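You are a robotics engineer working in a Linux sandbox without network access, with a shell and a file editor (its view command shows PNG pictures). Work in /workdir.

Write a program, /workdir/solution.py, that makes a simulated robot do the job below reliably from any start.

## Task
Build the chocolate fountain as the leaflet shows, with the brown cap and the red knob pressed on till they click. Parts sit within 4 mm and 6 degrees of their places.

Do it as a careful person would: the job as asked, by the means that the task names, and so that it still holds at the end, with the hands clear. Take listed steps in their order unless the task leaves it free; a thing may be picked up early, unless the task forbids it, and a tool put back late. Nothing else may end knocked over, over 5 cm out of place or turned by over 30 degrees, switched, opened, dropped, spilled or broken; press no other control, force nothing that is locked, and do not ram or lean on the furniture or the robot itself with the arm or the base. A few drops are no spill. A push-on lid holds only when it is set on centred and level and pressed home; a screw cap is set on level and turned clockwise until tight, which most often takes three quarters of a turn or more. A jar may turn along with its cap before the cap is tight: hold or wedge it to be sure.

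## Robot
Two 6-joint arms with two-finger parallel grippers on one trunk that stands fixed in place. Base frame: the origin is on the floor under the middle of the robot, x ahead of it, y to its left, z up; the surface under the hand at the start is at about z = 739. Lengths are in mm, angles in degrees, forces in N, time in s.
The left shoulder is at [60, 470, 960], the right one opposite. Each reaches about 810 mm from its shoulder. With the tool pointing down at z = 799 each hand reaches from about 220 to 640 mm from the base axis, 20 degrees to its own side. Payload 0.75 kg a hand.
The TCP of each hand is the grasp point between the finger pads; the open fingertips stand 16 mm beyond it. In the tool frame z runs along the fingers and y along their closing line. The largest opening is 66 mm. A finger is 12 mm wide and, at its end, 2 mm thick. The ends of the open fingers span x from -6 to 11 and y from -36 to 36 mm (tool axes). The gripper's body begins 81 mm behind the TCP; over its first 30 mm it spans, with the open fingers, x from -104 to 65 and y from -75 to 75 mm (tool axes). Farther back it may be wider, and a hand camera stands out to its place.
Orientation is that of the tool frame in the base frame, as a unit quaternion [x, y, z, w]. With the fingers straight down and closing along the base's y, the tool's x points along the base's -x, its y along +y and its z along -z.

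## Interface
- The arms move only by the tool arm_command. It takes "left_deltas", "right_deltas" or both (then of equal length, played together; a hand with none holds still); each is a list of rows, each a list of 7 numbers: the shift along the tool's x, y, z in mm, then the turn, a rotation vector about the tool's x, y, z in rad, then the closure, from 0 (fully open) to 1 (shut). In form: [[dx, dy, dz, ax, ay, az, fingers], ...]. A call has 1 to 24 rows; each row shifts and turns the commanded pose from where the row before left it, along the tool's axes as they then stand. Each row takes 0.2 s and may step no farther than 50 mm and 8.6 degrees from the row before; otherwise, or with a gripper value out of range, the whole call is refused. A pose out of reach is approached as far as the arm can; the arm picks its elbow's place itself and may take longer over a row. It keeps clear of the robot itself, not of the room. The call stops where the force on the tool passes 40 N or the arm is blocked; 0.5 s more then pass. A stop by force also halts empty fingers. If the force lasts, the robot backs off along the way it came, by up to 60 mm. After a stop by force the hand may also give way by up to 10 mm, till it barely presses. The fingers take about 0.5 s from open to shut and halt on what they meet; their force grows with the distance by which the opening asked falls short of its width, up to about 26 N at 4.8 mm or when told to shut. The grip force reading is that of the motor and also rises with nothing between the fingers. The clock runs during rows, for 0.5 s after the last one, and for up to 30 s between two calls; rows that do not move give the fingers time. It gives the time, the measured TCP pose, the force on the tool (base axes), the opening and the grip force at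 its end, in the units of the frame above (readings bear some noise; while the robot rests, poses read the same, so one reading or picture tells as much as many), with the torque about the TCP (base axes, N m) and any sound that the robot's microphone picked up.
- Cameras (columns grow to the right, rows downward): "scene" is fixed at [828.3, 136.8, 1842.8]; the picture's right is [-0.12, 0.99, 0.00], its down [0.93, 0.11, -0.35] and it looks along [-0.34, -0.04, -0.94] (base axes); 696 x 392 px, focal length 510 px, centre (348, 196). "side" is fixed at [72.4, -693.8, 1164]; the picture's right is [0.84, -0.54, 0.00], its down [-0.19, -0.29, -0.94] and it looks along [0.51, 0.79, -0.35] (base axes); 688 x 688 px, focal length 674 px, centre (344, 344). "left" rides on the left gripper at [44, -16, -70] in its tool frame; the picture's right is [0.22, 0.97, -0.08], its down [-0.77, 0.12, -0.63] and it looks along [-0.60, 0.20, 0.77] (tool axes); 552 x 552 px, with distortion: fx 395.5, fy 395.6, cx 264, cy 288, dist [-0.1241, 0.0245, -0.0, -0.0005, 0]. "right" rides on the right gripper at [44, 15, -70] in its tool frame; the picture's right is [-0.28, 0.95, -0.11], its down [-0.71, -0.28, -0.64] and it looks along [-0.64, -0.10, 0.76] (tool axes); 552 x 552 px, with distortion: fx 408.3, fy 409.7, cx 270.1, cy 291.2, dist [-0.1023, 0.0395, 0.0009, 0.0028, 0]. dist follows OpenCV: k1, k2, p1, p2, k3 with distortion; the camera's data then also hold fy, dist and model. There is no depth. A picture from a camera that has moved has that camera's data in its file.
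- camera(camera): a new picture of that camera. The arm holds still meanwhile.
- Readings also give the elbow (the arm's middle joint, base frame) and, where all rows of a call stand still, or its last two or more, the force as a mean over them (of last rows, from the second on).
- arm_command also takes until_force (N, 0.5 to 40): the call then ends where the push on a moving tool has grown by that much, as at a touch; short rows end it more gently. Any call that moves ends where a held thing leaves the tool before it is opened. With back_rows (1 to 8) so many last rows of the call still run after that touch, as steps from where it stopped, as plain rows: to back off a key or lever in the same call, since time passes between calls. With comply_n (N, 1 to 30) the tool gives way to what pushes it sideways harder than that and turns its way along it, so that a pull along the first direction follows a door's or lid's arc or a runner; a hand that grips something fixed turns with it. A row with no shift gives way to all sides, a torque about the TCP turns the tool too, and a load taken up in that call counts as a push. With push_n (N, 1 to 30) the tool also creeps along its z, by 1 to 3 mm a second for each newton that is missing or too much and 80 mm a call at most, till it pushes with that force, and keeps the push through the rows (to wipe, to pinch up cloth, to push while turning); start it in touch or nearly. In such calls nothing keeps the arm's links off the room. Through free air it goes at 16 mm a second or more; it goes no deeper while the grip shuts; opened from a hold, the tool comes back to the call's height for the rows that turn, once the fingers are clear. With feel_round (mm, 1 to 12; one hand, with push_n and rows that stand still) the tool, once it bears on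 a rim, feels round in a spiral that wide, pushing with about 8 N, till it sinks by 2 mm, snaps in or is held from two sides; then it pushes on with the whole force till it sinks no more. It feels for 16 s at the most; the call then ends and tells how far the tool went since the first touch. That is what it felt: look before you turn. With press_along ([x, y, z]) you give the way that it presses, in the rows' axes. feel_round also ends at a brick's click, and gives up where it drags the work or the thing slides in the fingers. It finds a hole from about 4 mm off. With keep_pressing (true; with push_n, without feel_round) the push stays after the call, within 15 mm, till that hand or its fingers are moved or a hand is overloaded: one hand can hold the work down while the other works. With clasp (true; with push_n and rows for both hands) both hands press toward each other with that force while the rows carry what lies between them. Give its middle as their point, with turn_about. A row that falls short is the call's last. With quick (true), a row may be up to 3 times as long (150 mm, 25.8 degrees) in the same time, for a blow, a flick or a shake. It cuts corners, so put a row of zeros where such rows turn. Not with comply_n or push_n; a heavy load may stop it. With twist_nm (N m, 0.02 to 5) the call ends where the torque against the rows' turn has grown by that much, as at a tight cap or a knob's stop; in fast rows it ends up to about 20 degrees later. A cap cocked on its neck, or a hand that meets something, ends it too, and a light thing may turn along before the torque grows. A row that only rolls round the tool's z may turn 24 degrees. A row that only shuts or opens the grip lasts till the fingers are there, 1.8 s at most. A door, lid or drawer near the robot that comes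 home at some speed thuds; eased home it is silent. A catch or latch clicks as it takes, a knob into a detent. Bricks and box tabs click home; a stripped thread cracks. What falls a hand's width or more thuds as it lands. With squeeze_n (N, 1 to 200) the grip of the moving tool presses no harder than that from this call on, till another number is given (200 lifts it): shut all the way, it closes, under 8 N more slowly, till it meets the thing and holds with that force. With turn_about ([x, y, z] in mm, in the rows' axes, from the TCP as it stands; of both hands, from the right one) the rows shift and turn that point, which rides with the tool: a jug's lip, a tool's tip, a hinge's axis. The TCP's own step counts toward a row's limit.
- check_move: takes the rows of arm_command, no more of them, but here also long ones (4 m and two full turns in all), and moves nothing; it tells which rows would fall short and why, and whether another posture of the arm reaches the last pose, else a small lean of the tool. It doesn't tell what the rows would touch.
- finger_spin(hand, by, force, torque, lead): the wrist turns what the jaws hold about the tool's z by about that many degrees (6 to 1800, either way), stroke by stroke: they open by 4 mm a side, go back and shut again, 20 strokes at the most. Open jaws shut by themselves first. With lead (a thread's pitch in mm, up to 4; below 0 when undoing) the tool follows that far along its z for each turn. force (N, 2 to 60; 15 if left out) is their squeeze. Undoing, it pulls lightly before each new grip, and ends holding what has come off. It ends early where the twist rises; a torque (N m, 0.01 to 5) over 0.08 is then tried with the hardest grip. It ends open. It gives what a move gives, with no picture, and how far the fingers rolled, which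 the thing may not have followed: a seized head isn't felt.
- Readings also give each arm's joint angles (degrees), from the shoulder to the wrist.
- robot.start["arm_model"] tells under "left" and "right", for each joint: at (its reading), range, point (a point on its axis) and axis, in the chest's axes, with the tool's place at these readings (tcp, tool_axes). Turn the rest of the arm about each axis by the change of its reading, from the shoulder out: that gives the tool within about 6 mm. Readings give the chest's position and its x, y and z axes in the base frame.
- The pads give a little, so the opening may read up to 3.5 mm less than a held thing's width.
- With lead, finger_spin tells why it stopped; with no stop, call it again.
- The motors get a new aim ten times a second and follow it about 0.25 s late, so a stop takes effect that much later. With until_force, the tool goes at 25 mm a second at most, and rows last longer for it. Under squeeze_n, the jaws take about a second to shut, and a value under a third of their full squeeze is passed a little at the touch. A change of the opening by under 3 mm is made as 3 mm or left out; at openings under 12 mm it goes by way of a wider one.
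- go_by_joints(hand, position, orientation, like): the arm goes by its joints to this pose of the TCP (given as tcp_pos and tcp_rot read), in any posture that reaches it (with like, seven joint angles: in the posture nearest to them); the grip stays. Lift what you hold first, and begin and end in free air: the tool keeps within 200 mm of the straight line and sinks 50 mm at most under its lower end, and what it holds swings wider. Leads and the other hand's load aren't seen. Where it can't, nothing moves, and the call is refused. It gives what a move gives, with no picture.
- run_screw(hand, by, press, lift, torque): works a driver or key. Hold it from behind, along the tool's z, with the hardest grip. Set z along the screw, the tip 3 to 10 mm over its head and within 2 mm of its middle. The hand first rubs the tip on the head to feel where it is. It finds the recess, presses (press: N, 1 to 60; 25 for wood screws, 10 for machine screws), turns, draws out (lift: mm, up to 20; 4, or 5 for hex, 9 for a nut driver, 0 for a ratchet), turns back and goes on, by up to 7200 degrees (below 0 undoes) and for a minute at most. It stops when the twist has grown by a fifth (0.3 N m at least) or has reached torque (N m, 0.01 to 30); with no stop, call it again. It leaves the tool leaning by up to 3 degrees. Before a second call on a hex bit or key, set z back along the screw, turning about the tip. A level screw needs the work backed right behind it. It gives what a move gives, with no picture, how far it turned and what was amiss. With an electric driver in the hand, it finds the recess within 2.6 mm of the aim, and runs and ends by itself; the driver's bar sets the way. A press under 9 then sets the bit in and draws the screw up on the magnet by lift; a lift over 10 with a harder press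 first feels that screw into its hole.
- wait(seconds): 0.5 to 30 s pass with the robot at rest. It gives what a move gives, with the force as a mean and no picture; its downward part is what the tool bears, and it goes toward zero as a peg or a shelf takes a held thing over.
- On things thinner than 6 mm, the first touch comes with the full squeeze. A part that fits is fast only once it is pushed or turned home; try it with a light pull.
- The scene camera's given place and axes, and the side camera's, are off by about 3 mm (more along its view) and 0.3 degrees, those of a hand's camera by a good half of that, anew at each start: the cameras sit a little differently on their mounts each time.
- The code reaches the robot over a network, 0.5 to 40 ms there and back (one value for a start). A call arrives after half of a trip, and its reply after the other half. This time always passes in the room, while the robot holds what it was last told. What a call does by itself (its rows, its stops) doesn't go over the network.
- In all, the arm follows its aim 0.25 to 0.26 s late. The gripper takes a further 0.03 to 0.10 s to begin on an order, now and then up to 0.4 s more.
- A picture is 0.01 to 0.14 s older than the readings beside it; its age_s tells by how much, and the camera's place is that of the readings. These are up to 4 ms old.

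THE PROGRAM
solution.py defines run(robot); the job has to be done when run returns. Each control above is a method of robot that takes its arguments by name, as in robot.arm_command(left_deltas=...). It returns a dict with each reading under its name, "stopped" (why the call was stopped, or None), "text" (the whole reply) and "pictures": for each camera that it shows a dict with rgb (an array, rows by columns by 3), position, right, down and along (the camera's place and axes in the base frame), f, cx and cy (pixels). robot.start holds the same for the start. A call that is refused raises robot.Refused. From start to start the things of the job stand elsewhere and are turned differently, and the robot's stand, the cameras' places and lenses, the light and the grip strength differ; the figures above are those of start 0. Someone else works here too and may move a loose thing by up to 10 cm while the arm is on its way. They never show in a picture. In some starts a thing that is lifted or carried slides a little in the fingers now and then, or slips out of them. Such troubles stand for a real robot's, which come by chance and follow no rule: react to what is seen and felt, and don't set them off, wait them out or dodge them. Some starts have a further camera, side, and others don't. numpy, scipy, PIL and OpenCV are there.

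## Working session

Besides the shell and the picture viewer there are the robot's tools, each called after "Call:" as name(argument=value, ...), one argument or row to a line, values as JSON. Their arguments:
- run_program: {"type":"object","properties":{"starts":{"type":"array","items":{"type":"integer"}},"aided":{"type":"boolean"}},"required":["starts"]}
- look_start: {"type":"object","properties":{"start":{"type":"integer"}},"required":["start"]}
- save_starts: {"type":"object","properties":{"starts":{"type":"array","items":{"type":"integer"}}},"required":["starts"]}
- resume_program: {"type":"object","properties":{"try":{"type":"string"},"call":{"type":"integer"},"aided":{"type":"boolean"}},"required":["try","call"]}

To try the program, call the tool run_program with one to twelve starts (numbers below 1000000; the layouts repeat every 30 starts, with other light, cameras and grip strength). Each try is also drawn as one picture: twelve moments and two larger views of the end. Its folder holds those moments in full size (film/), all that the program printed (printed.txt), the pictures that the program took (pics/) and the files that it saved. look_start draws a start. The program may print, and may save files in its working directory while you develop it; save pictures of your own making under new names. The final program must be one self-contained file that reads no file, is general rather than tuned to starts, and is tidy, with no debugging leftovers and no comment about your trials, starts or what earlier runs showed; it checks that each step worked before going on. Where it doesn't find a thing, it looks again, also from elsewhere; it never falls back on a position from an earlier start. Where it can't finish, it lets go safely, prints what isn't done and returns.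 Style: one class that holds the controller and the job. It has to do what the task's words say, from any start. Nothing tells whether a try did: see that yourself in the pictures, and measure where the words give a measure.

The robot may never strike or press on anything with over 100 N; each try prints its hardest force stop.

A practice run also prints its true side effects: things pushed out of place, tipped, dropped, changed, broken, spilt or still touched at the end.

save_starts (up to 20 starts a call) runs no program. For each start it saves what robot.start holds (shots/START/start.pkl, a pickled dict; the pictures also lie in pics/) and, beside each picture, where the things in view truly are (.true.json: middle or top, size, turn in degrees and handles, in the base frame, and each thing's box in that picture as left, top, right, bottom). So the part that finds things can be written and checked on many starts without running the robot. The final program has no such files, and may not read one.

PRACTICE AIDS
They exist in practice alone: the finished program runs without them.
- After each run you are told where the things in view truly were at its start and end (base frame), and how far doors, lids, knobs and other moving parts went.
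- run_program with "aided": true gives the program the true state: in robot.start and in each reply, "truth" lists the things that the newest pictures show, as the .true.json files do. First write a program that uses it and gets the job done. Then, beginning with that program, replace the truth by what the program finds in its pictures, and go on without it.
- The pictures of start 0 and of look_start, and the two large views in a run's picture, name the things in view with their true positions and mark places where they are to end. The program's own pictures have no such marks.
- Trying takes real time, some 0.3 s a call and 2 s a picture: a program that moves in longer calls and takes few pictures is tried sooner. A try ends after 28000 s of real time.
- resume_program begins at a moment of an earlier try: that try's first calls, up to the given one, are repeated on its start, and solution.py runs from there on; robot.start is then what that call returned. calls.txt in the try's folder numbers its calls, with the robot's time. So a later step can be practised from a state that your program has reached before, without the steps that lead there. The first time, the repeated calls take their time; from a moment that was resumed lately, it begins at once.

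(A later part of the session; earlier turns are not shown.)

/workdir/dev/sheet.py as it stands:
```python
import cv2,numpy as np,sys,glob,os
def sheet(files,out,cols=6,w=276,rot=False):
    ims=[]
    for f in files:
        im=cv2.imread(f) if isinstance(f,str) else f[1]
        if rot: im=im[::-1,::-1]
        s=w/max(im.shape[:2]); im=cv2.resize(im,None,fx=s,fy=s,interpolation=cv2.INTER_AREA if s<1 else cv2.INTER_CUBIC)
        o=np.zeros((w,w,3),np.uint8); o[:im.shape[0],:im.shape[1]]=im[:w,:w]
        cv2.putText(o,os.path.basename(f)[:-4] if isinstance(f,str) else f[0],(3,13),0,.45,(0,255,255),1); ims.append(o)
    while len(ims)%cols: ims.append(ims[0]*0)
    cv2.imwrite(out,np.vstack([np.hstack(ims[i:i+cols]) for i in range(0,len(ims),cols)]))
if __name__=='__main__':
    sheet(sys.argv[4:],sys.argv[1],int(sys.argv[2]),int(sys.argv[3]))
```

```bash
cd /workdir; cat src/b_see.py
```

```text
class FountainJob:
    """The controller and the job."""

    def __init__(self, robot):
        self.robot = robot
        self.reading = robot.start
        self.things = []
        self.state = np.r_[np.zeros(48), 739.0, 1.0]
        self.cov = np.diag(np.r_[ARM_ERROR, ARM_ERROR, 8.0, 0.03] ** 2)
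        self.last_look = {hand: self.joints(hand) for hand in HANDS}
        self.command = {hand: self.read_pose(hand) for hand in HANDS}
        self.play = {hand: np.zeros(6) for hand in HANDS}
        self.closure = dict.fromkeys(HANDS, 0.0)
        self.mounts = {}
        self.parts = []
        self.table_sides = None
        self.reserved = []
        self.stance = None
        self.clicks = 0

    # ---------------------------------------------------------------- kinematics

    def joints(self, hand, reading=None):
        angles = np.array((reading or self.reading)[hand + "_joint angles"])
        return np.delete(angles, 2) * np.where([1, 0, 0, 1, 0, 1], -SIDE[hand], 1)

    def read_pose(self, hand, reading=None):
        reading = reading or self.reading
        pose = shift(*reading[hand + "_tcp_pos"])
        pose[:3, :3] = Rotation.from_quat(reading[hand + "_tcp_rot"]).as_matrix()
        return pose

    @staticmethod
    def chain(hand, q):
        """Frames of the six joints and of the tool for joint angles q."""
        q = np.moveaxis(q, -1, 0)
        frames = [shift(*SHOULDER[hand]) @ turn(Z, q[0])]
        for link in (turn(Y, q[1] + ELBOW_OFFSET), shift(z=UPPER_ARM) @ turn(Y, q[2] - ELBOW_OFFSET),
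                     shift(z=FOREARM) @ turn(Z, q[3]), turn(Y, q[4]), turn(Z, q[5]), shift(z=WRIST_TO_TCP)):
            frames.append(frames[-1] @ link)
        return frames

    def foot_error(self, hand):
        return shift(*SHOULDER[hand]) @ from_twist(self.state[FOOT[hand]]) @ shift(*-SHOULDER[hand])

    def true_chain(self, hand, q):
        foot = self.foot_error(hand)
        return [foot @ frame for frame in self.chain(hand, q + self.state[JOINTS[hand]] / DEG)]

    def likeness(self, hand, q):
        """How much of the posture's own error at the last picture still holds at q."""
        return np.exp(-(norm(q - self.last_look[hand]) / 20) ** 2)

    def tool_frame(self, hand, reading=None):
        """True pose of the tool, and its twist for a change in each of the filter's states."""
        q = self.joints(hand, reading)
        frames = self.true_chain(hand, q)
        rounding = inv(self.chain(hand, q)[-1]) @ self.read_pose(hand, reading)
        pose = frames[-1] @ rounding @ from_twist(self.state[WOBBLE[hand]] * self.likeness(hand, q))
        basis = np.zeros((6, len(self.cov)))
        basis[:, JOINTS[hand]] = np.transpose([adjoint(frame)[:, 3 + axis]
                                               for frame, axis in zip(frames, (Z, Y, Y, Z, Y, Z))])
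        basis[:, FOOT[hand]] = adjoint(shift(*SHOULDER[hand]))
        basis[:, WOBBLE[hand]] = adjoint(pose)
        return pose, basis

    def tool(self, hand):
        return self.tool_frame(hand)[0]

    def eye(self, hand):
        return (self.tool(hand) @ self.mounts[hand])[:3, 3]

    # -------------------------------------------------------------------- filter

    @property
    def scale(self):
        return self.state[SCALE]

    @property
    def table(self):
        return self.state[TABLE]

    def carrier_frame(self, carrier):
        """Frame of what bears a thing: a hand, another thing, or the table (None)."""
        if carrier in HANDS:
            return self.tool_frame(carrier)
        if carrier:
            return self.thing_frame(carrier)
        basis = np.zeros((6, len(self.cov)))
        basis[Z, TABLE] = 1
        return shift(z=self.table), basis

    def thing_frame(self, thing):
        pose, basis = self.carrier_frame(thing.carrier)
        pose = pose @ thing.local
        basis[:, thing.slot] = adjoint(pose)
        return pose, basis

    def pose(self, thing):
        return self.carrier_frame(thing.carrier)[0] @ thing.local

    @staticmethod
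    def new_thing(kind, local, pieces=None):
        """A thing on the table that the filter doesn't hold yet."""
        pieces = pieces or SHAPES[kind]
        points = np.vstack([piece.edges.reshape(-1, 3) if piece.profile is None else
                            np.vstack([np.insert(piece.profile * (sign, 1), 1, 0, 1) + piece.at for sign in (-1, 1)])
                            for piece in pieces])
        middle = (points.min(0) + points.max(0)) / 2
        return Thing(kind=kind, pieces=pieces, carrier=None, local=local, slot=None, middle=middle,
                     bound=norm(points - middle, axis=1).max(), radius=max(piece.extent[1, Y] for piece in pieces),
                     height=points[:, Z].max(), score=0.0, lost=False)

    def adopt(self, thing, spread):
        thing.slot = slice(len(self.cov), len(self.cov) + 6)
        self.cov = np.pad(self.cov, (0, 6))
        self.things.append(thing)
        self.loosen(thing, spread)

    def attach(self, thing, carrier, pose, spread):
        """From now on the thing rides on the carrier, at about this pose."""
        thing.carrier = carrier
        thing.local = inv(self.carrier_frame(carrier)[0]) @ pose
        self.cov[thing.slot, :] = self.cov[:, thing.slot] = 0
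        self.loosen(thing, spread)

    def loosen(self, thing, spread):
        """Allows for a move of (sideways, upward, tilt, spin) in the thing's own axes."""
        side, up, tilt, spin = spread
        self.cov[thing.slot, thing.slot] += np.diag([side, side, up, tilt * DEG, tilt * DEG, spin * DEG]) ** 2

    def snapshot(self):
        return self.state.copy(), self.cov.copy(), [(thing, thing.carrier, thing.local) for thing in self.things]

    def restore(self, snapshot):
        self.state, self.cov, self.things = snapshot[0].copy(), snapshot[1].copy(), []
        for thing, thing.carrier, thing.local in snapshot[2]:
            self.things.append(thing)

    def change_posture(self, hand, q):
        kept, slot = self.likeness(hand, q), WOBBLE[hand]
        self.state[slot] *= kept
        self.cov[slot, :] *= kept
        self.cov[:, slot] *= kept
        self.cov[slot, slot] += (1 - kept ** 2) * np.diag(WOBBLE_ERROR ** 2)
        self.last_look[hand] = q

    def correct(self, link, information, pull):
        """Kalman update by a measurement of link @ state, given in information form."""
        cross = self.cov @ link.T
        gain = cross @ inv(np.eye(len(link)) + information @ link @ cross)
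        step = gain @ pull
        self.cov -= gain @ information @ cross.T
        self.cov = (self.cov + self.cov.T) / 2
        self.state += step[:FIRST_THING]
        for thing in self.things:
            thing.local = thing.local @ from_twist(step[thing.slot])

    # ------------------------------------------------------------------ pictures

    def make_view(self, camera, picture, reading):
        """A picture with its edges and, for eight directions, the distance to the nearest one."""
        given = shift(*picture["position"])
        given[:3, :3] = Rotation.from_matrix(np.c_[picture["right"], picture["down"], picture["along"]]).as_matrix()
        rgb = np.asarray(picture["rgb"], np.float32)
        opponent = np.array([[1, 1, 1], [0.9, -0.9, 0], [0.45, 0.45, -0.9]], np.float32) * 8
        tone = cv2.GaussianBlur(np.sqrt(rgb + 10) @ opponent.T, (0, 0), 0.7)
        dx, dy = (cv2.Sobel(tone, cv2.CV_32F, *order) / 8 for order in ((1, 0), (0, 1)))
        strength = np.sqrt((dx ** 2 + dy ** 2).sum(2))
        grain = max(0.45, float(np.percentile(strength, 40)))
        edges = cv2.Canny((dx * 64).astype(np.int16), (dy * 64).astype(np.int16),
                          64 * 2.2 * grain, 64 * 3.5 * grain, L2gradient=True) > 0
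        angle = np.arctan2(2 * (dx * dy).sum(2), (dx ** 2 - dy ** 2).sum(2)) / 2
        gaps = []
        for k in range(8):
            alike = edges & (np.abs(np.cos(angle - k * np.pi / 8)) > np.cos(20 * DEG))
            gap = cv2.distanceTransform((~alike).astype(np.uint8), cv2.DIST_L2, 3)
            gaps.append(np.minimum(gap * 4, 255).astype(np.uint8))
        view = Record(camera=camera, reading=reading, given=given, rgb=rgb.astype(np.uint8), tone=tone, grain=grain,
                      gaps=np.array(gaps), edge_pixels=np.argwhere(edges)[:, ::-1].astype(float),
                      edge_angles=angle[edges], edge_strength=strength[edges], size=np.array(edges.shape[::-1]),
                      focal=np.array([picture["f"], picture.get("fy", picture["f"])]),
                      centre=np.array([picture["cx"], picture["cy"]]) - 0.5,
                      dist=np.array(picture.get("dist", np.zeros(5)), float))
        self.place_view(view)
        return view

    def place_view(self, view):
        """Sets the camera's true pose from the filter's present state."""
        view.pose, view.basis = view.given, np.zeros((6, len(self.cov)))
        if view.camera in HANDS:
            mount = MOUNT[view.camera]
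            tool, view.basis = self.tool_frame(view.camera, view.reading)
            view.pose = (tool @ inv(self.read_pose(view.camera, view.reading)) @ view.given
                         @ from_twist(self.state[mount]))
            view.basis[:, mount] = adjoint(view.pose)

    @staticmethod
    def pixels(view, points):
        """Pixels of points given in the camera's frame."""
        depth = np.maximum(points[..., Z], 1)
        u, v = points[..., X] / depth, points[..., Y] / depth
        k1, k2, p1, p2, k3 = view.dist
        r2 = np.minimum(u * u + v * v, 1.6)
        radial = 1 + r2 * (k1 + r2 * (k2 + r2 * k3)) + 2 * np.clip(p1 * v + p2 * u, -0.1, 0.1)
        return np.stack([u * radial + p2 * r2, v * radial + p1 * r2], -1) * view.focal + view.centre

    @staticmethod
    def rays(view, pixels):
        matrix = np.r_[np.c_[np.diag(view.focal), view.centre], [[0, 0, 1]]]
        flat = cv2.undistortPoints(pixels[:, None], matrix, view.dist)[:, 0]
        return np.c_[flat, np.ones(len(flat))] @ view.pose[:3, :3].T

    @staticmethod
    def in_frame(view, pixels):
        return ((pixels > 3) & (pixels < view.size - 4)).all(-1)

    @staticmethod
    def piece_outline(piece, eye, step):
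        """Points and tangents on the creases and silhouettes of a piece, as seen from the eye."""
        points, tangents = [], []

        def add_line(start, end):
            count = max(1, int(norm(end - start) / step))
            points.append(start + np.outer((np.arange(count) + 0.5) / count, end - start))
            tangents.append(np.tile(unit(end - start), (count, 1)))

        if piece.profile is None:
            for edge in piece.edges:
                add_line(*edge)
            return np.vstack(points), np.vstack(tangents)
        if piece.pitch:
            (radius, low), (_, high), rise = *piece.profile[1:3], piece.pitch / (2 * np.pi)
            angles = np.arange(low / rise, high / rise, step / radius)
            cos, sin = radius * np.cos(angles), radius * np.sin(angles)
            return np.c_[cos, sin, rise * angles], unit(np.c_[-sin, cos, rise + 0 * angles])
        profile, eye = piece.profile, eye - piece.at
        normals = unit(np.diff(profile, axis=0))[:, ::-1] * (1, -1)
        swing = normals[:, 0] * np.hypot(*eye[:2])
        facing = normals[:, 1] * (eye[Z] - profile[:-1, 1]) - normals[:, 0] * profile[:-1, 0]
        bearing, closed = np.arctan2(eye[Y], eye[X]), (profile[0] == profile[-1]).all()
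        for i, (radius, height) in enumerate(profile[:-1]):
            if abs(facing[i]) < abs(swing[i]):
                for angle in bearing + np.array([-1, 1]) * np.arccos(-facing[i] / swing[i]):
                    add_line(*profile[i:i + 2, [0, 0, 1]] * (np.cos(angle), np.sin(angle), 1))
            count = max(12, int(2 * np.pi * radius / step)) if radius else 0
            angles = np.arange(count) * 2 * np.pi / max(count, 1)
            before, after = (swing[k] * np.cos(angles) + facing[k] > 0 for k in (i - 1, i))
            if i == 0 and not closed:
                shown = after & piece.solid
            else:
                shown = before | after if normals[i] @ normals[i - 1] < 0.745 else before != after
            cos, sin = np.cos(angles[shown] + bearing), np.sin(angles[shown] + bearing)
            points.append(np.stack([radius * cos, radius * sin, height + 0 * cos], 1))
            tangents.append(np.stack([-sin, cos, 0 * cos], 1))
        return np.vstack(points) + piece.at, np.vstack(tangents)

    @staticmethod
    def piece_hides(piece, points, eye):
        """Which of the points lie behind the piece."""
        length = norm(eye - points, axis=1, keepdims=True)
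        ray = (eye - points) / length
        with np.errstate(divide="ignore", invalid="ignore"):
            if piece.profile is None:
                slope = ray @ piece.planes[:, :3].T
                reach = -(points @ piece.planes[:, :3].T + piece.planes[:, 3] + 0.1) / slope
                entry = np.where(slope < 0, reach, -np.inf).max(1)
                return (entry > 0) & (entry < np.where(slope > 0, reach, length).min(1))
            points = points - piece.at
            (r, z), (dr, dz) = piece.profile[:-1].T, np.diff(piece.profile, axis=0).T
            dz = np.where(dz == 0, 1e-3, dz)
            radius, flare = r + dr / dz * (points[:, 2:] - z), dr / dz * ray[:, 2:]
            a = (ray[:, :2] ** 2).sum(1, keepdims=True) - flare ** 2
            b = (points[:, :2] * ray[:, :2]).sum(1, keepdims=True) - radius * flare
            c = (points[:, :2] ** 2).sum(1, keepdims=True) - radius ** 2
            reach = (-b + np.array([-1, 1])[:, None, None] * np.sqrt(b * b - a * c)) / a
            share = (points[:, 2:] + reach * ray[:, 2:] - z) / dz
            crossed = (share >= 0) & (share <= 1)
            hidden = (crossed & (reach > 0.4) & (reach < length)).any((0, 2))
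        if piece.pitch:
            ends = np.maximum([np.where(crossed, reach, 1e3).min((0, 2)), np.where(crossed, reach, 0).max((0, 2))], 0.4)
            x, y, z = np.moveaxis(points + ends[..., None] * ray, -1, 0)
            winding = np.floor(z / piece.pitch - np.unwrap(np.arctan2(y, x), axis=0) / (2 * np.pi))
            hidden &= winding[0] != winding[1]
        return hidden

    @staticmethod
    def finger_poses(gap):
        return [np.diag([1, sign, 1, 1]) @ shift(y=gap / 2) for sign in (-1, 1)]

    def screens(self, view):
        """All that may hide something in this view, with its pose in the camera's frame."""
        to_camera, sized = inv(view.pose), np.diag([self.scale] * 3 + [1])
        screens = [Record(thing=thing, pose=to_camera @ self.pose(thing) @ sized, pieces=thing.pieces,
                          middle=thing.middle, bound=thing.bound) for thing in self.things]
        for hand in HANDS:
            tool = to_camera @ self.tool_frame(hand, view.reading)[0]
            screens += [Record(thing=None, pose=tool @ finger, pieces=FINGER, middle=np.array([0, 10, -35]), bound=60)
                        for finger in self.finger_poses(view.reading[hand + "_finger_gap"] - 1)]
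            if hand != view.camera:
                screens.append(Record(thing=None, pose=tool, pieces=PALM, middle=np.array([-20, 0, -125]), bound=110))
        for screen in screens:
            screen.inverse = inv(screen.pose)
        return screens

    def unhidden(self, points, screens, but=None):
        """Which of the points, given in the camera's frame, no screen hides."""
        shown = np.ones(len(points), bool)
        sight = unit(points)
        for screen in screens:
            if but is not None and screen.thing is but:
                continue
            middle = moved(screen.pose, screen.middle[None])[0]
            along = np.maximum(sight @ middle, 0)
            near = shown & (middle @ middle - along ** 2 < (screen.bound * 1.05) ** 2)
            if near.any():
                local = moved(screen.inverse, points[near])
                shown[near] = ~np.any([self.piece_hides(piece, local, screen.inverse[:3, 3])
                                       for piece in screen.pieces], axis=0)
        return shown

    def outline(self, view, thing, relative, screens, spacing=4.0):
        """The visible outline of a thing whose pose in the camera's frame is relative, or None."""
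        middle = moved(relative, thing.middle[None] * self.scale)[0]
        distance = norm(middle)
        if distance > thing.bound and np.arccos(middle[Z] / distance) - np.arcsin(thing.bound / distance) > 0.85:
            return None
        eye = inv(relative)[:3, 3] / self.scale
        step = max(spacing * distance / view.focal[0], thing.bound / 25)
        points, tangents = map(np.vstack, zip(*[self.piece_outline(piece, eye, step) for piece in thing.pieces]))
        own = ~np.any([self.piece_hides(piece, points, eye) for piece in thing.pieces], axis=0)
        points, tangents = points[own] * self.scale, tangents[own]
        seen = moved(relative, points)
        shown = self.in_frame(view, self.pixels(view, seen))
        shown[shown] = self.unhidden(seen[shown], screens, thing)
        if shown.sum() < 8:
            return None
        return Record(points=points[shown], tangents=tangents[shown], share=shown.mean(),
                      mm_per_px=distance / view.focal[0])

    def draw(self, view, outline, relative):
        """Pixels and normals of an outline, and the pixels' flow with the thing's twist and scale."""
        seen = moved(relative, outline.points)
        pixels = self.pixels(view, seen)
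        slope = np.swapaxes(self.pixels(view, seen[:, None] + 0.01 * relative[:3, :3].T) - pixels[:, None], 1, 2) * 100
        normals = unit((slope @ outline.tangents[..., None])[:, ::-1, 0] * (-1, 1))
        flow = np.concatenate([slope, np.cross(outline.points[:, None], slope),
                               slope @ outline.points[..., None] / self.scale], 2)
        return pixels, normals, flow

    @staticmethod
    def edge_fit(view, pixels, normals, tolerance):
        """For each pixel, from 0 to 1, how near an edge with that normal lies."""
        direction = np.rint(np.arctan2(normals[..., Y], normals[..., X]) * 8 / np.pi).astype(int) % 8
        column, row = np.moveaxis(np.clip(pixels + 0.5, 0, view.size - 1).astype(int), -1, 0)
        return np.exp(-0.5 * (np.arange(256) / 4 / tolerance) ** 2)[view.gaps[direction, row, column]]

    @staticmethod
    def edge_peaks(view, pixels, normals, reach):
        """Offsets and weights of the edges that cross each normal within reach."""
        offsets = np.arange(-reach - 1, reach + 2)
        line = pixels[:, None] + offsets[:, None] * normals[:, None]
        aside = normals[:, None, ::-1] * (-1.3, 1.3)
        tones = np.mean([cv2.remap(view.tone, (line + k * aside).astype(np.float32), None, cv2.INTER_LINEAR,
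                                   borderMode=cv2.BORDER_REPLICATE) for k in (-1, 0, 1)], axis=0)
        slope = norm(np.diff(tones, axis=1), axis=2)
        before, here, after = slope[:, :-2], slope[:, 1:-1], slope[:, 2:]
        peak = (here > before) & (here >= after)
        fraction = 0.5 * (before - after) / np.minimum(before - 2 * here + after, -1e-6)
        return (offsets[1:-2] + 0.5 + np.where(peak, fraction, 0),
                peak * np.clip((here / view.grain - 1.8) / 4, 0, 1))

    def rough_twists(self, view, outline, relative, prior):
        """A few twists within the prior that lay the outline near edges."""
        pixels, normals, flow = (array[::len(array) // 120 + 1] for array in self.draw(view, outline, relative))
        values, vectors = np.linalg.eigh(prior)
        root = vectors * np.sqrt(np.maximum(values, 0))
        flow = flow @ root
        spread = np.sqrt((flow ** 2).sum() / len(flow) / 2)
        if spread < 1.5:
            return np.zeros((1, 7)), spread
        random = np.random.default_rng(0)
        best, width = np.zeros((1, 7)), 1.3
        while True:
            tries = np.repeat(best, 2400 // len(best), 0)
            tries = np.vstack([best, tries + width * random.normal(size=tries.shape)])
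            flows = (tries @ flow.reshape(-1, 7).T).reshape(len(tries), -1, 2)
            tolerance = max(1.2, width * spread / 9)
            merit = self.edge_fit(view, pixels + flows, normals, tolerance).mean(1) - 0.004 * (tries ** 2).sum(1)
            kept = []
            for i in np.argsort(-merit)[:150]:
                if len(kept) < 8 and all(np.abs(flows[i] - flows[k]).mean() > 1.2 * tolerance for k in kept):
                    kept.append(i)
            best, width = tries[kept], width / 2
            if width * spread < 2.5:
                return best[:3] @ root.T, spread

    def refine(self, view, outline, relative, prior, twist):
        """Draws the outline onto the edges, beginning at the given twist and change of scale."""
        noise = 0.4 + 0.08 / outline.mm_per_px
        worth = min(1.0, 20 * np.sqrt(outline.share) / len(outline.points))
        rows = np.arange(len(outline.points))
        for tolerances in ((3.0, 2.3, 1.8), (1.5, 1.2, 1.2)):
            sized = Record(points=outline.points * (1 + twist[6] / self.scale), tangents=outline.tangents)
            pixels, normals, flow = self.draw(view, sized, relative @ from_twist(twist))
            slope = (normals[:, None] @ flow)[:, 0]
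            offsets, weights = self.edge_peaks(view, pixels, normals, 6)
            offsets = offsets + (slope @ twist)[:, None]
            for tolerance in tolerances:
                tolerance = np.hypot(tolerance, 0.2 / outline.mm_per_px)
                fits = weights * np.exp(-0.5 * ((offsets - (slope @ twist)[:, None]) / tolerance) ** 2)
                chosen = fits.argmax(1)
                weighted = slope.T * fits[rows, chosen] * worth / noise ** 2
                information, pull = weighted @ slope, weighted @ offsets[rows, chosen]
                strain = np.linalg.solve(np.eye(7) + information @ prior, pull)
                twist = prior @ strain
        return Record(twist=twist, information=information, pull=pull, score=fits[rows, chosen].mean(),
                      surprise=twist @ strain, share=outline.share)

    def measure(self, view, thing, screens):
        """Matches one thing in one view and, if it fits, corrects the filter. None if out of sight."""
        self.place_view(view)
        pose, basis = self.thing_frame(thing)
        relative = inv(view.pose) @ pose
        outline = self.outline(view, thing, relative, screens)
        if outline is None or outline.share < 0.12:
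            return None
        link = np.vstack([adjoint(inv(pose)) @ (basis - view.basis), np.eye(1, len(self.cov), SCALE)])
        prior = link @ self.cov @ link.T
        twists, spread = self.rough_twists(view, outline, relative, prior)
        if spread > 3 and outline.share < 0.3 and len(outline.points) < 60:
            return None
        matches = []
        for twist in twists:
            if twist.any():
                twist = self.refine(view, outline, relative, prior, twist).twist
                outline = self.outline(view, thing, relative @ from_twist(twist), screens) or outline
            matches.append(self.refine(view, outline, relative, prior, twist))
        match = max(matches, key=lambda match: match.score - 0.004 * match.surprise)
        match.spread = spread
        match.good = match.score > (0.5 if spread > 3 else 0.42) and match.surprise < 30
        if match.good:
            self.correct(link, match.information, match.pull)
        return match

    def study(self, view, things):
        """Measures the things in a hand's view, in the given order."""
        self.change_posture(view.camera, self.joints(view.camera, view.reading))
        self.place_view(view)
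        screens, matches = self.screens(view), []
        for thing in things:
            matches.append(self.measure(view, thing, screens))
            if matches[-1] and matches[-1].good and matches[-1].spread > 3:
                self.place_view(view)
                screens = self.screens(view)
        return matches

    def calibrate_mount(self, view):
        """Corrects the camera's place on its hand by the silhouette of the open fingers."""
        hand = view.camera
        corners = np.array([moved(finger, FINGER_SILHOUETTE)
                            for finger in self.finger_poses(view.reading[hand + "_finger_gap"])])
        edges = np.stack([corners[:, :-1], corners[:, 1:]], 2).reshape(-1, 2, 3)
        points = np.linspace(edges[:, 0], edges[:, 1], 22)[1:-1].reshape(-1, 3)
        tangents = np.tile(unit(edges[:, 1] - edges[:, 0]), (20, 1))
        self.place_view(view)
        tool, basis = self.tool_frame(hand, view.reading)
        relative = inv(view.pose) @ tool
        shown = self.in_frame(view, self.pixels(view, moved(relative, points)))
        outline = Record(points=points[shown], tangents=tangents[shown], share=0.01, mm_per_px=0.2)
        link = np.pad(adjoint(inv(tool)) @ (basis - view.basis), ((0, 1), (0, 0)))
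        prior = link @ self.cov @ link.T
        match = max((self.refine(view, outline, relative, prior, twist)
                     for twist in self.rough_twists(view, outline, relative, prior)[0]), key=lambda match: match.score)
        if match.score > 0.7:
            self.correct(link, match.information, match.pull)
        return match.score > 0.7
```

```bash
cd /workdir; sed -n 246,280p src/c_find.py; sed -n 1,95p src/d_plan.py; cat dev/wrap.py; cat dev/t30.py
```

```text
    def survey(self):
        """Looks over the whole table, if need be a second time from other places."""
        for hand in HANDS:
            self.mounts[hand] = inv(self.read_pose(hand)) @ self.picture(hand).given
        for hand in sorted(HANDS, key=lambda hand: -SIDE[hand] * self.tool(hand)[Y, 3]):
            self.park(hand)
        overviews = [self.picture(camera) for camera in ("scene", "side") if camera in self.robot.start["pictures"]]
        views, state, cov = [], self.state, self.cov
        for ahead, aside in ((0, 0), (45, 60)):
            for hand in HANDS:
                for x, y, tilt in SURVEY:
                    self.travel(hand, self.overhead(hand, x + ahead, y + aside, tilt + ahead / 5))
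                    views.append(self.picture(hand))
            self.state, self.cov, self.things = state.copy(), cov.copy(), []
            try:
                missing = self.map_table(overviews, views)
            except Stuck:
                self.state, self.cov, self.things, missing = state, cov, [], ["base"]
            if not missing:
                break
        else:
            raise Failed("not found: " + ", ".join(missing))
        auger = self.new_thing("auger", self.thing("block").local @ shift(z=6))
        self.find_spin(auger, views)
        self.adopt(auger, (1, 0.3, 1, 10))
        free = list(self.things)
        for entry in STEPS:
            self.parts.append(free.pop([thing.kind for thing in free].index(entry.kind)))
            self.parts[-1].step = entry
        self.thing("base").step = SPINDLE
        feet = [self.pose(part)[:2, 3] + 0.65 * part.radius * turn(Z, range(0, 360, 30))[:, :2, X] for part in self.parts]
        self.table_sides = ConvexHull(np.vstack(feet)).equations

    # ------------------------------------------------------- reach and clearance

    @staticmethod
    def invert(hand, poses):
        """Joint angles for poses of the tool."""
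        x, y, z = np.moveaxis(poses[..., :3, 3] - WRIST_TO_TCP * poses[..., :3, Z] - SHOULDER[hand], -1, 0)
        bend = np.arccos(np.clip((x * x + y * y + z * z - UPPER_ARM ** 2 - FOREARM ** 2)
                                 / (2 * UPPER_ARM * FOREARM), -1, 1))
        lean = np.arctan2(np.hypot(x, y), z) - np.arctan2(FOREARM * np.sin(bend), UPPER_ARM + FOREARM * np.cos(bend))
        waist, lean, bend = np.arctan2(y, x) / DEG, lean / DEG, bend / DEG
        rest = turn(Y, -lean - bend) @ turn(Z, -waist) @ poses
        roll = np.arctan2(rest[..., Y, Z], rest[..., X, Z]) / DEG
        rest = turn(Z, -roll) @ rest
        pitch = np.arctan2(rest[..., X, Z], rest[..., Z, Z]) / DEG
        spin = np.arctan2(rest[..., Y, X], rest[..., Y, Y]) / DEG
        return np.stack([waist, lean - ELBOW_OFFSET, bend + ELBOW_OFFSET, roll, pitch, spin], -1)

    def solve(self, hand, poses):
        """Joint readings that put the tool at the true poses."""
        return self.invert(hand, inv(self.foot_error(hand)) @ poses) - self.state[JOINTS[hand]] / DEG

    @staticmethod
    def strain(q):
        """Cost of postures near the joints' limits; infinite beyond them."""
        room = np.minimum(q - JOINT_LOW, JOINT_HIGH - q) / (10, 8, 30, 60, 16, 15)
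        cost = np.clip(1 - room, 0, 1) ** 2 @ (1, 1, 3, 1, 2, 1)
        return np.where((room > 0).all(-1), cost + (q[..., 3] / 130) ** 2 + (q[..., 5] / 300) ** 2, np.inf)

    @staticmethod
    def piece_distance(piece, points):
        if piece.profile is None:
            return (points @ piece.planes[:, :3].T + piece.planes[:, 3]).max(-1)
        if piece.field is None:
            section = piece.profile if piece.profile[-1, 0] else np.vstack([piece.profile, piece.profile[0] * (0, 1)])
            image = np.ones((560, 300), np.uint8)
            cv2.fillPoly(image, [np.rint(2 * section + (0, 100)).astype(np.int32)], 0)
            piece.field = cv2.distanceTransform(image, cv2.DIST_L2, 5) / 2
        x, y, z = np.moveaxis(points - piece.at, -1, 0)
        rows, columns = np.clip(2 * z + 100.5, 0, 559), np.minimum(2 * np.sqrt(x * x + y * y) + 0.5, 299)
        return piece.field[rows.astype(int), columns.astype(int)]

    def distance(self, thing, points):
        """Distance from a thing of points in its own frame; right up to 45 mm."""
        return self.scale * np.min([self.piece_distance(piece, points / self.scale)
                                    for piece in thing.pieces if piece.solid], axis=0)

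    @staticmethod
    def skin(piece, spacing):
        """Points spread over a piece's surface."""
        if not hasattr(piece, "skin"):
            if piece.profile is None:
                shares = np.array([(a, b, 30 - a - b) for a in range(31) for b in range(31 - a)]) / 30
                corners, points = piece.faces.reshape(-1, 3), (shares @ piece.faces).reshape(-1, 3)
                points = np.vstack([np.linspace(*np.swapaxes(piece.edges, 0, 1), 30).reshape(-1, 3), points])
            else:
                section = np.linspace(piece.profile[:-1], piece.profile[1:], 12).reshape(-1, 2)
                points = np.swapaxes(moved(turn(Z, np.arange(0, 360, 6)), np.insert(section, 1, 0, 1)), 0, 1)
                corners, points = np.empty((0, 3)), points.reshape(-1, 3) + piece.at
            kept = np.unique(np.rint(points / spacing), axis=0, return_index=True)[1]
            piece.skin = np.vstack([np.unique(corners, axis=0), points[kept]])
        return piece.skin

    def held(self, hand):
        return next((thing for thing in self.things if thing.carrier == hand), None)

    def arm_pieces(self, hand, frames, gap):
        """The arm from its elbow on, as (piece, poses); the fingers come first."""
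        tool = frames[-1]
        pieces = [(piece, tool @ finger) for piece in FINGER for finger in self.finger_poses(gap)]
        return pieces + [(piece, tool) for piece in PALM] + [
            (CAMERA_BODY, tool @ self.mounts[hand]), (FOREARM_BODY, frames[3])]

    def clearance(self, hand, q, gap, skip=None, close=False, other=None):
        """Least distance, up to 40, of the arm and its load from all else, for rows q of joint angles.

        With close, the fingertips are at work and may come nearer. The other arm counts in the
        postures given as other, by default in its present one.
        """
        frames = self.true_chain(hand, q)
        bodies = [(self.skin(piece, 5 if i < 2 else 14), poses)
                  for i, (piece, poses) in enumerate(self.arm_pieces(hand, frames, gap))]
        load = self.held(hand)
        if load and load is not skip:
            bodies += [(self.skin(piece, 8) * self.scale, frames[-1] @ load.local) for piece in load.pieces]
        solids = [(ROBOT_SHELF, np.eye(4))]
        solids += [(piece, self.pose(thing) @ np.diag([self.scale] * 3 + [1])) for thing in self.things
                   if thing is not skip and thing is not load for piece in thing.pieces if piece.solid]
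        for posture in [self.joints(OTHER[hand])] if other is None else other:
            solids += self.arm_pieces(OTHER[hand], self.true_chain(OTHER[hand], posture), FULL_GAP)
        least = np.full(len(q), 40.0)
        middles = [(points.min(0) + points.max(0)) / 2 for points, _ in bodies]
        radii = np.array([norm(points - middle, axis=1).max() for (points, _), middle in zip(bodies, middles)])
        middles = np.array([moved(poses, middle[None])[:, 0] for (_, poses), middle in zip(bodies, middles)])
        for i, (points, poses) in enumerate(bodies):
import sys,pickle,os,time,traceback,re
sys.path.insert(0,'/workdir/dev')
import job
from job import *
from off import overlay,NAME
np.set_printoptions(suppress=True,precision=1,linewidth=220)
LOG=None
def log(*a):
    global LOG
    if LOG is None: LOG=open('log.txt','w')
    print(' '.join(map(str,a)).replace('\n',' ')[:420],file=LOG,flush=True)
class Proxy:
    def __init__(s,r,n=0): s.r=r; s.n=n; s.start=r.start; s.Refused=r.Refused; s.truth={}; s.note(r.start)
    def note(s,o):
        if o.get('truth'):
            s.truth=o['truth']; K=s.__dict__.setdefault('known',{})
            for t in s.truth:
                old=K.setdefault(t['name'],[]); c=np.array(t['centre'])
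                if len(old)>=1+(t['name']=='short spacer') and min(norm(c-x) for x in old)>4 and NAME.get(t['name'],t['name'])!=s.__dict__.get('busy'): log('  MOVED',t['name'],min(old,key=lambda x:norm(c-x)),c,t['tilt'])
                if not old or min(norm(c-x) for x in old)>1: old.append(c)
    def __getattr__(s,name):
        f=getattr(s.r,name)
        def g(**k):
            o=f(**k); s.n+=1; s.note(o)
            if name=='camera': p=o['pictures'][k['camera']]; s.pic=(k['camera'],dict(p,rgb=cv2.imencode('.png',np.asarray(p['rgb'],np.uint8))[1]))
            if name=='arm_command':
                h='left' if 'left_deltas' in k else 'right'; rows=k[h+'_deltas']
                ex=[l for l in o['text'].split('\n') if l.strip() and not re.match(r'(t|left_.*|right_.*|chest .*|stops so far|.* joints allow.*):',l)]
                log('   #%d t%.0f %s %dr'%(s.n,o['t'],h[0],len(rows)),np.array(o[h+'_tcp_pos']),'F',np.array(o[h+'_force']),'gap',o[h+'_finger_gap'],o[h+'_grip_force'],{a:b for a,b in k.items() if 'deltas' not in a} or '',o['stopped'] or '',' '.join(ex)[:200])
            return o
        return g
class Logged(FountainJob):
    def study(s,view,things):
        M=super().study(view,things)
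        if s.parts and not getattr(s,'mute',0):
            n=s.robot.n
            log('   #%d look %s:'%(n,view.camera[0]),'; '.join('%s %s'%(t.kind,'-' if m is None else '%s%.2f sh%.2f sp%.0f su%.0f %s %s'%('' if m.good else 'BAD ',m.score,m.share,m.spread,m.surprise,m.twist[:3],np.degrees(m.twist[3:5]))) for t,m in zip(things,M)))
            os.makedirs('ov',exist_ok=True); cv2.imwrite('ov/%03d.jpg'%n,overlay(s,view,1.5,things,False),[1,90])
            s.dump('ov/%03d.pkl'%n,light=True)
        return M
    def dump(s,f,light=False):
        d=dict(s.__dict__); d.pop('robot'); d['reading']={k:v for k,v in s.reading.items() if k!='pictures'}; d['truth']=s.robot.truth
        if light: d['pic']=s.robot.pic
        class P(pickle.Pickler):
            def persistent_id(_,o):
                if type(o) is list:
                    for k,v in SHAPES.items():
                        if o is v: return k
        P(open(f,'wb')).dump(d)
    def load(s,f):
        class U(pickle.Unpickler):
            def persistent_load(_,k): return SHAPES[k]
        s.__dict__.update(U(open(f,'rb')).load())
    def build(s,first,last=99):
        for part in s.parts[first:last]:
            if part.carrier in HANDS:
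                try: s.put(part); continue
                except Stuck: pass
            s.persist(s.install,part)
        for h in HANDS: s.park(h)
    def tell(s,part):
        T=s.robot.truth or []
        B=[t for t in T if t['name']=='fountain base']
        if B: s.robot.base=B[0]
        if not T: return
        b=s.robot.base; F=shift(*b['centre'][:2],b['foot_top_z'][0])@turn(Z,b['yaw']); at=np.r_[part.step.at,0]*s.scale
        P=s.pose(part); h=part.height*s.scale/2; est=(P@shift(z=h))[:3,3]-moved(s.pose(s.thing('base')),at[None])[0]-(0,0,h)
        C=[(np.array(t['centre'])-moved(F,at[None])[0]-(0,0,h),t) for t in T if NAME.get(t['name'],t['name'])==part.kind]
        if C:
            d,t=min(C,key=lambda c:norm(c[0]-est))
            log('  TRUE',part.kind,d/s.scale,'tilt',t['tilt'],'yaw',round((t['yaw']-b['yaw'])%36),'est',est/s.scale,'tilt %.1f'%np.degrees(np.arccos(min(1,P[2,2]))))
def traced(name,ck=False,tell=False):
    f=getattr(FountainJob,name,None)
    if f is None: return
    def show(a):
        if isinstance(a,Record) and hasattr(a,'camera'): return 'view'
        if isinstance(a,Record): return a.kind if hasattr(a,'kind') else ' '.join('%s=%s'%(k,show(v)) for k,v in vars(a).items() if np.ndim(v)==0)+(' tilt=%.0f'%np.degrees(np.arctan2(a.grip[0,2],-a.grip[2,2])) if hasattr(a,'grip') else '')
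        if isinstance(a,np.ndarray): return str(a[:3,3]) if a.shape==(4,4) else str(a) if a.size<8 else '..'
        if isinstance(a,(tuple,list)): return '('+', '.join(map(show,a[:5]))+')'
        return '%.2f'%a if isinstance(a,float) else str(a)
    def g(s,*a,**k):
        if name!='aim': log(('' if ck else '  ')+name.upper(),'@%d'%s.robot.n,*map(show,a),*['%s=%s'%(x,show(y)) for x,y in k.items()])
        if ck: os.makedirs('ck',exist_ok=True); s.dump('ck/%d.pkl'%s.robot.n)
        if name=='likeliest': s.mute=1
        if name in ('close_on','put'): s.robot.busy=a[-1].kind
        if name in ('locate','take'): s.robot.busy=None
        try: r=f(s,*a,**k); s.mute=0
        except Stuck as e: log('  STUCK in',name,e); raise
        if name=='aim': log('    aim',r[0][:2],np.degrees(r[1]),'over entry %.1f seat %.1f'%(r[3]-s.entry(a[1])[2],r[3]-s.seat(a[1])[2]))
        elif r is not None: log('  ->',name,show(r))
        if name=='likeliest':
            for i,v in enumerate(a[2][::-1]): cv2.imwrite('ov/%03d.jpg'%(s.robot.n-i),overlay(s,v,1.5,[a[0]],False),[1,90])
        if tell: s.tell(a[0])
        return r
    setattr(Logged,name,g)
for n in 'take put'.split(): traced(n,True,True)
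for n in 'install locate make_room draw_base set_down drift press_seal'.split(): traced(n,True)
for n in 'travel reach sink thread approach aim plan close_on jiggle likeliest tamp press'.split(): traced(n)
traced('seated',tell=True)
def go(robot,body=None,ck=None):
    j=Logged(Proxy(robot,int(os.path.basename(ck)[:-4]) if ck else 0))
    if ck: j.load(ck); [t.__dict__.setdefault("lost",False) for t in j.things]; j.reading=robot.start if 'left_tcp_pos' in robot.start else j.reading
    try: body(j) if body else j.run()
    except Exception as e: log(repr(e) if isinstance(e,Stuck) else traceback.format_exc()); print(traceback.format_exc().split("\n")[-2])
    log('END calls',j.robot.n,'t',j.reading['t']); j.dump('end.pkl')
from off import *
import os
def mapped(s):
    j,views,T=load(s); H=[v for v in views if v.camera in HANDS]; j.reading=H[-1].reading
    f=f'/workdir/tmp/m2_{s}.pkl'
    if os.path.exists(f): j=pickle.load(open(f,'rb'))
    else:
        for v in H: j.mounts[v.camera]=inv(j.read_pose(v.camera,v.reading))@v.given
        print(s,j.map_table(views[:-18],H))
        a=j.new_thing('auger',j.thing('block').local@shift(z=6)); j.find_spin(a,H); j.adopt(a,(1,.3,1,10))
        j.robot=None; pickle.dump(j,open(f,'wb'))
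    j.prepare(views); return j,views,H
if __name__=='__main__':
  ims=[]
  for s in map(int,sys.argv[1:]):
    j,views,H=mapped(s); t0=time.time(); P=j.find_clutter(H); print(s,len(P),round(time.time()-t0))
    im=rect(j,views[0],shift(z=j.table+12),150,950,-700,850,.5,0)
    for p in P: cv2.circle(im,(int((p.at[0]-150)/2),int((p.at[1]+700)/2)),int(p.profile[1,0]/2),(0,0,255))
    ims.append(np.ascontiguousarray(im.transpose(1,0,2)[::-1,::-1]))
  grid(ims,2)
```

```bash
cd /workdir; for d in runs/03[0-3]_* runs/02[5-9]_*; do [ -f $d/log.txt ] || continue; echo "$d $(grep -m1 -B400 MOVED $d/log.txt | grep -E '^(TAKE|PUT|INSTALL|  TRAVEL|  REACH|  SINK)' | tail -2 | cut -c1-28 | tr '\n' ' ') $(grep -m1 MOVED $d/log.txt | cut -c1-90)"; done; cat dev/off.py | head -70
```

```text
runs/030_start24  
runs/031_start10  
runs/031_start13  
runs/031_start14  
runs/031_start15  
runs/031_start3  
runs/031_start4   SINK @256 long spacer long   SINK @264 long spacer long    MOVED tower tube [474.  14. 884.] [473.  21. 883.] 6
runs/031_start5   TRAVEL @68 left [-57.3  42   REACH @70 left [362.9 107.    MOVED fountain basin [385. 193. 751.] [456. 175. 751.] 0
runs/031_start6  
runs/032_start0  
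runs/032_start1   REACH @134 left [525.1 -63   REACH @158 left [518.  -23    MOVED fountain base [552. -27. 788.] [541. -16. 788.] 0
runs/032_start14  
runs/032_start21  
runs/032_start24  
runs/032_start4   SINK @616 crown crown 54 9   SINK @620 crown crown 54 9    MOVED tower tube [453.  39. 881.] [455.  43. 881.] 3
runs/032_start6   TRAVEL @465 right [  8.3 -   TRAVEL @466 left [  1.6  4    MOVED short spacer [408. 379. 744.] [354. 425. 744.] 0
runs/032_start7  
runs/033_start1   TRAVEL @234 left [ -9.7 -2   TRAVEL @236 right [58.9 30    MOVED short spacer [358. -18. 757.] [397. -64. 757.] 0
runs/033_start17   SINK @242 short spacer sho   SINK @245 short spacer sho    MOVED shaft seal [457.  70. 831.] [457.  71. 826.] 4
runs/033_start21   REACH @119 left [510.8 130   REACH @121 left [512.1 131    MOVED fountain basin [506. 136. 811.] [503. 139. 811.] 0
runs/033_start24  
runs/033_start26   TRAVEL @42 left [ -7.2 -29   TRAVEL @43 right [ 56.9  5    MOVED fountain base [526. -97. 785.] [ 498. -101.  785.] 0
runs/033_start29   TRAVEL @42 left [ -9.9 -29   TRAVEL @43 right [71.6 51.    MOVED auger cap [300.  50. 741.] [271.  50. 741.] 0
runs/033_start4   SINK @84 cap cap 105 746.7   SINK @87 cap cap 105 716.7    MOVED switch knob [342.  59. 744.] [302. 132. 744.] 0
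runs/033_start7   SINK @228 short spacer sho   SINK @231 short spacer sho    MOVED shaft seal [463.  49. 820.] [463.  50. 816.] 2
runs/025_start2  
runs/026_start2  
runs/027_start2  
runs/028_start24  
runs/029_start24  
import sys,pickle,time,glob; sys.path.insert(0,'/workdir/dev')
from job import *
from sheet import sheet
np.set_printoptions(suppress=True,precision=2,linewidth=220)
NAME={'fountain base':'base','fountain basin':'basin','shaft seal':'seal','tower tube':'tube','tower crown':'crown','white auger':'auger','auger guide':'guide','skewer cup':'cup','auger cap':'cap','switch knob':'knob'}
STARTS=[0,1,2,5,9,12,16,21,26,28]
def load(s):
    V,T,_=pickle.load(open(f'/workdir/runs/010_start{s}/views.pkl','rb'))
    st=pickle.load(open(f'/workdir/shots/{s}/start.pkl','rb'))
    j=FountainJob(Record(start=st)); views=[j.make_view(*v) for v in V]
    for t in T: t['kind']=NAME.get(t['name'],t['name'])
    return j,views,T
def overlay(j,v,z=1,things=None,fingers=True):
    j.place_view(v); S=j.screens(v)
    im=cv2.resize((255*(v.rgb[:,:,::-1]/255.)**.7).astype(np.uint8),None,fx=z,fy=z,interpolation=cv2.INTER_CUBIC)
    dot=lambda p,c: cv2.circle(im,tuple((((p+.5)*z-.5)*16).astype(int)),14,c,-1,cv2.LINE_AA,4)
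    for t in things or j.things:
        rel=inv(v.pose)@j.pose(t); o=j.outline(v,t,rel,S)
        if o:
            p,n,_=j.draw(v,o,rel); off,w=j.edge_peaks(v,p,n,3); f=(w*np.exp(-.5*(off/1.3)**2)).max(1)
            for a,b in zip(p,f): dot(a,(0,255,0) if b>.4 else (255,0,255))
    if fingers:
      for s in S:
        if s.thing is None:
            for pc in s.pieces:
                for a,b in pc.edges:
                    P=moved(s.pose,np.linspace(a,b,25)); u=j.pixels(v,P)
                    for p in u[j.in_frame(v,u)]: dot(p,(255,200,0))
    return im
def calib(s):
    j,views,T=load(s); H=[v for v in views if v.camera in HANDS]
    ok=[j.calibrate_mount(v) for v in H[::3]]
    b=j.new_thing('base',shift(*T[0]['centre'][:2])@turn(Z,T[0]['yaw'])); j.adopt(b,(6,0,0,2))
    for v in H: j.study(v,[b])
    for t in T[1:]:
        if t['kind']!='auger': j.adopt(j.new_thing(t['kind'],shift(*t['centre'][:2])),(4,0,0,0))
    for v in H: j.study(v,j.things)
    for v in views: j.place_view(v)
    print(s,sum(ok),j.state[12:15],j.state[36:39],j.table.round(1),T[0]['foot_top_z'][0],round(sum(sum(t['size']) for t in T)/2947.3,4),j.scale.round(4))
    return j,views,T
def rect(j,v,F,a0,a1,b0,b1,k=1,st=50):
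    A,B=np.meshgrid(np.arange(a0,a1,1/k),np.arange(b0,b1,1/k)); u=j.pixels(v,moved(inv(v.pose)@F,np.c_[A.ravel(),B.ravel(),0*A.ravel()])).reshape(*A.shape,2).astype(np.float32)
    im=cv2.remap(v.rgb[:,:,::-1].copy(),u,None,cv2.INTER_CUBIC); o=im.copy()
    if not st: return im
    for a in range(a0,a1,st): cv2.line(o,(int((a-a0)*k),0),(int((a-a0)*k),1999),(0,160,0) if a else (0,0,255)); cv2.putText(im,str(a),(int((a-a0)*k),30),0,.4,(255,0,0))
    for z in range(b0,b1,st): cv2.line(o,(0,int((z-b0)*k)),(1999,int((z-b0)*k)),(0,160,0) if z else (0,0,255)); cv2.putText(im,str(z),(0,int((z-b0)*k)),0,.4,(255,0,0))
    return cv2.addWeighted(im,.7,o,.3,0)
def state(f):
    class U(pickle.Unpickler):
        def persistent_load(_,k): return SHAPES[k]
    j=FountainJob.__new__(FountainJob); j.__dict__.update(U(open(f,'rb')).load()); return j
def moment(run,n):
    """filter state after look n, and that view"""
    d=glob.glob('/workdir/runs/*%s'%run.replace(':','_start'))[0]; j=state(f'{d}/ov/{n:03d}.pkl')
    if hasattr(j,'pic'): cam,p=j.pic; p=dict(p,rgb=cv2.imdecode(p['rgb'],1))
    else:
        import json
        k=sorted(glob.glob(d+'/ov/*.pkl')).index(f'{d}/ov/{n:03d}.pkl')-len(glob.glob(d+'/ov/*.pkl')); f=sorted(glob.glob(d+'/pics/*.png'))[k]
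        p=json.load(open(f[:-3]+'json')); p['rgb']=cv2.imread(f)[:,:,::-1]; cam=f.split('_')[-1][:-4]
    return j,j.make_view(cam,p,j.reading)
def section(j,v,pose,r,z0,z1,k=5,st=10):
    d=v.pose[:3,3]-pose[:3,3]; P=pose@turn(Z,np.degrees(np.arctan2(*(inv(pose)[:3,:3]@d)[1::-1]))+90)@turn(X,-90)
    return rect(j,v,P@np.diag([j.scale]*3+[1]),-r,r,-z1,-z0,k,st)
def crop(run,n,kind,size=400,z=None,r=None,ov=False):
    j,v=moment(run,n); c=[t for t in j.things if t.kind==kind]; t=min(c,key=lambda t:norm(j.pose(t)[:3,3]-v.pose[:3,3]))
    P=moved(inv(v.pose)@j.pose(t),np.array([[0,0,t.middle[2] if z is None else z]])*j.scale); p=j.pixels(v,P)[0]; r=int((r or t.bound*1.1)*v.focal[0]/P[0,2])
    k=size/(2*r); im=overlay(j,v,k,[t],False) if ov else cv2.resize((255*(v.rgb[:,:,::-1]/255.)**.7).astype(np.uint8),None,fx=k,fy=k,interpolation=cv2.INTER_CUBIC)
    return cv2.getRectSubPix(im,(size,size),tuple(map(float,p*k)))[::-1,::-1]
def grid(ims,cols=4,f='/workdir/tmp/a.jpg'):
    while len(ims)%cols: ims.append(ims[0]*0)
```

```bash
cd /workdir; ls runs/033_start26 | head -20; cat runs/033_start26/result.txt 2>/dev/null | cut -c1-300 | head; for d in runs/03[1-3]_*; do echo "$d"; awk '/^(TAKE|PUT|INSTALL|SET_DOWN|DRIFT|DRAW_BASE)/{last=substr($0,1,30)} /MOVED/{print "    " last " | " substr($0,1,80)}' $d/log.txt | python3 -c "
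import sys,re,numpy as np
for l in sys.stdin:
    v=re.findall(r'\[([^\]]*)\]',l.split('|')[1]); a,b=[np.array(x.split(),float) for x in v[:2]]
    if np.linalg.norm((a-b)[:2])>20 and abs(a[2]-b[2])<1.5: print(l.rstrip())
"; done
```

```text
calls.txt
ck
end.pkl
film
film.png
log.txt
ov
pics
printed.txt
solution.py
runs/031_start10
runs/031_start13
runs/031_start14
runs/031_start15
runs/031_start3
runs/031_start4
    TAKE @357 short spacer hand=le |   MOVED short spacer [656. 404. 748.] [683. 477. 748.] 0
runs/031_start5
    TAKE @67 basin hand=left cost= |   MOVED fountain basin [385. 193. 751.] [456. 175. 751.] 0
runs/031_start6
runs/032_start0
runs/032_start1
    PUT @103 seal |   MOVED shaft seal [290. 451. 992.] [273. 465. 991.] 40
    PUT @103 seal |   MOVED shaft seal [425.  78. 989.] [296.  89. 988.] 51
    PUT @103 seal |   MOVED shaft seal [296.  89. 988.] [247. 169. 988.] 56
    PUT @103 seal |   MOVED shaft seal [494. 202. 988.] [426. 271. 989.] 56
    PUT @103 seal |   MOVED shaft seal [247. 169. 988.] [291. 285. 987.] 56
    PUT @103 seal |   MOVED shaft seal [426. 271. 989.] [379. 352. 989.] 56
    PUT @103 seal |   MOVED shaft seal [570. 306. 991.] [517. 385. 990.] 58
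    PUT @103 seal |   MOVED shaft seal [272. 471. 989.] [239. 541. 989.] 55
    PUT @103 seal |   MOVED shaft seal [564. 480. 988.] [509. 565. 989.] 57
runs/032_start14
runs/032_start21
runs/032_start24
runs/032_start4
runs/032_start6
    TAKE @465 short spacer hand=le |   MOVED short spacer [408. 379. 744.] [354. 425. 744.] 0
runs/032_start7
runs/033_start1
    TAKE @234 short spacer hand=ri |   MOVED short spacer [358. -18. 757.] [397. -64. 757.] 0
runs/033_start17
runs/033_start21
runs/033_start24
runs/033_start26
    TAKE @42 basin hand=right cost |   MOVED fountain base [526. -97. 785.] [ 498. -101.  785.] 0
    PUT @54 basin |   MOVED fountain basin [ 382. -185.  970.] [ 235. -199.  969.] 29
    PUT @54 basin |   MOVED fountain basin [ 382. -185.  970.] [ 334. -263.  969.] 29
    PUT @54 basin |   MOVED fountain basin [ 245. -377.  958.] [ 265. -370.  957.] 30
    PUT @54 basin |   MOVED fountain basin [ 243. -388.  945.] [ 225. -454.  945.] 37
runs/033_start29
    TAKE @42 knob hand=right cost= |   MOVED auger cap [300.  50. 741.] [271.  50. 741.] 0
    TAKE @42 knob hand=right cost= |   MOVED auger cap [271.  50. 741.] [243.  50. 741.] 0
runs/033_start4
    SET_DOWN @82 cap [330.    0.   |   MOVED switch knob [342.  59. 744.] [302. 132. 744.] 0
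runs/033_start7
    TAKE @316 long spacer hand=rig |   MOVED long spacer [ 595. -125.  754.] [610. -73. 754.] 0
```

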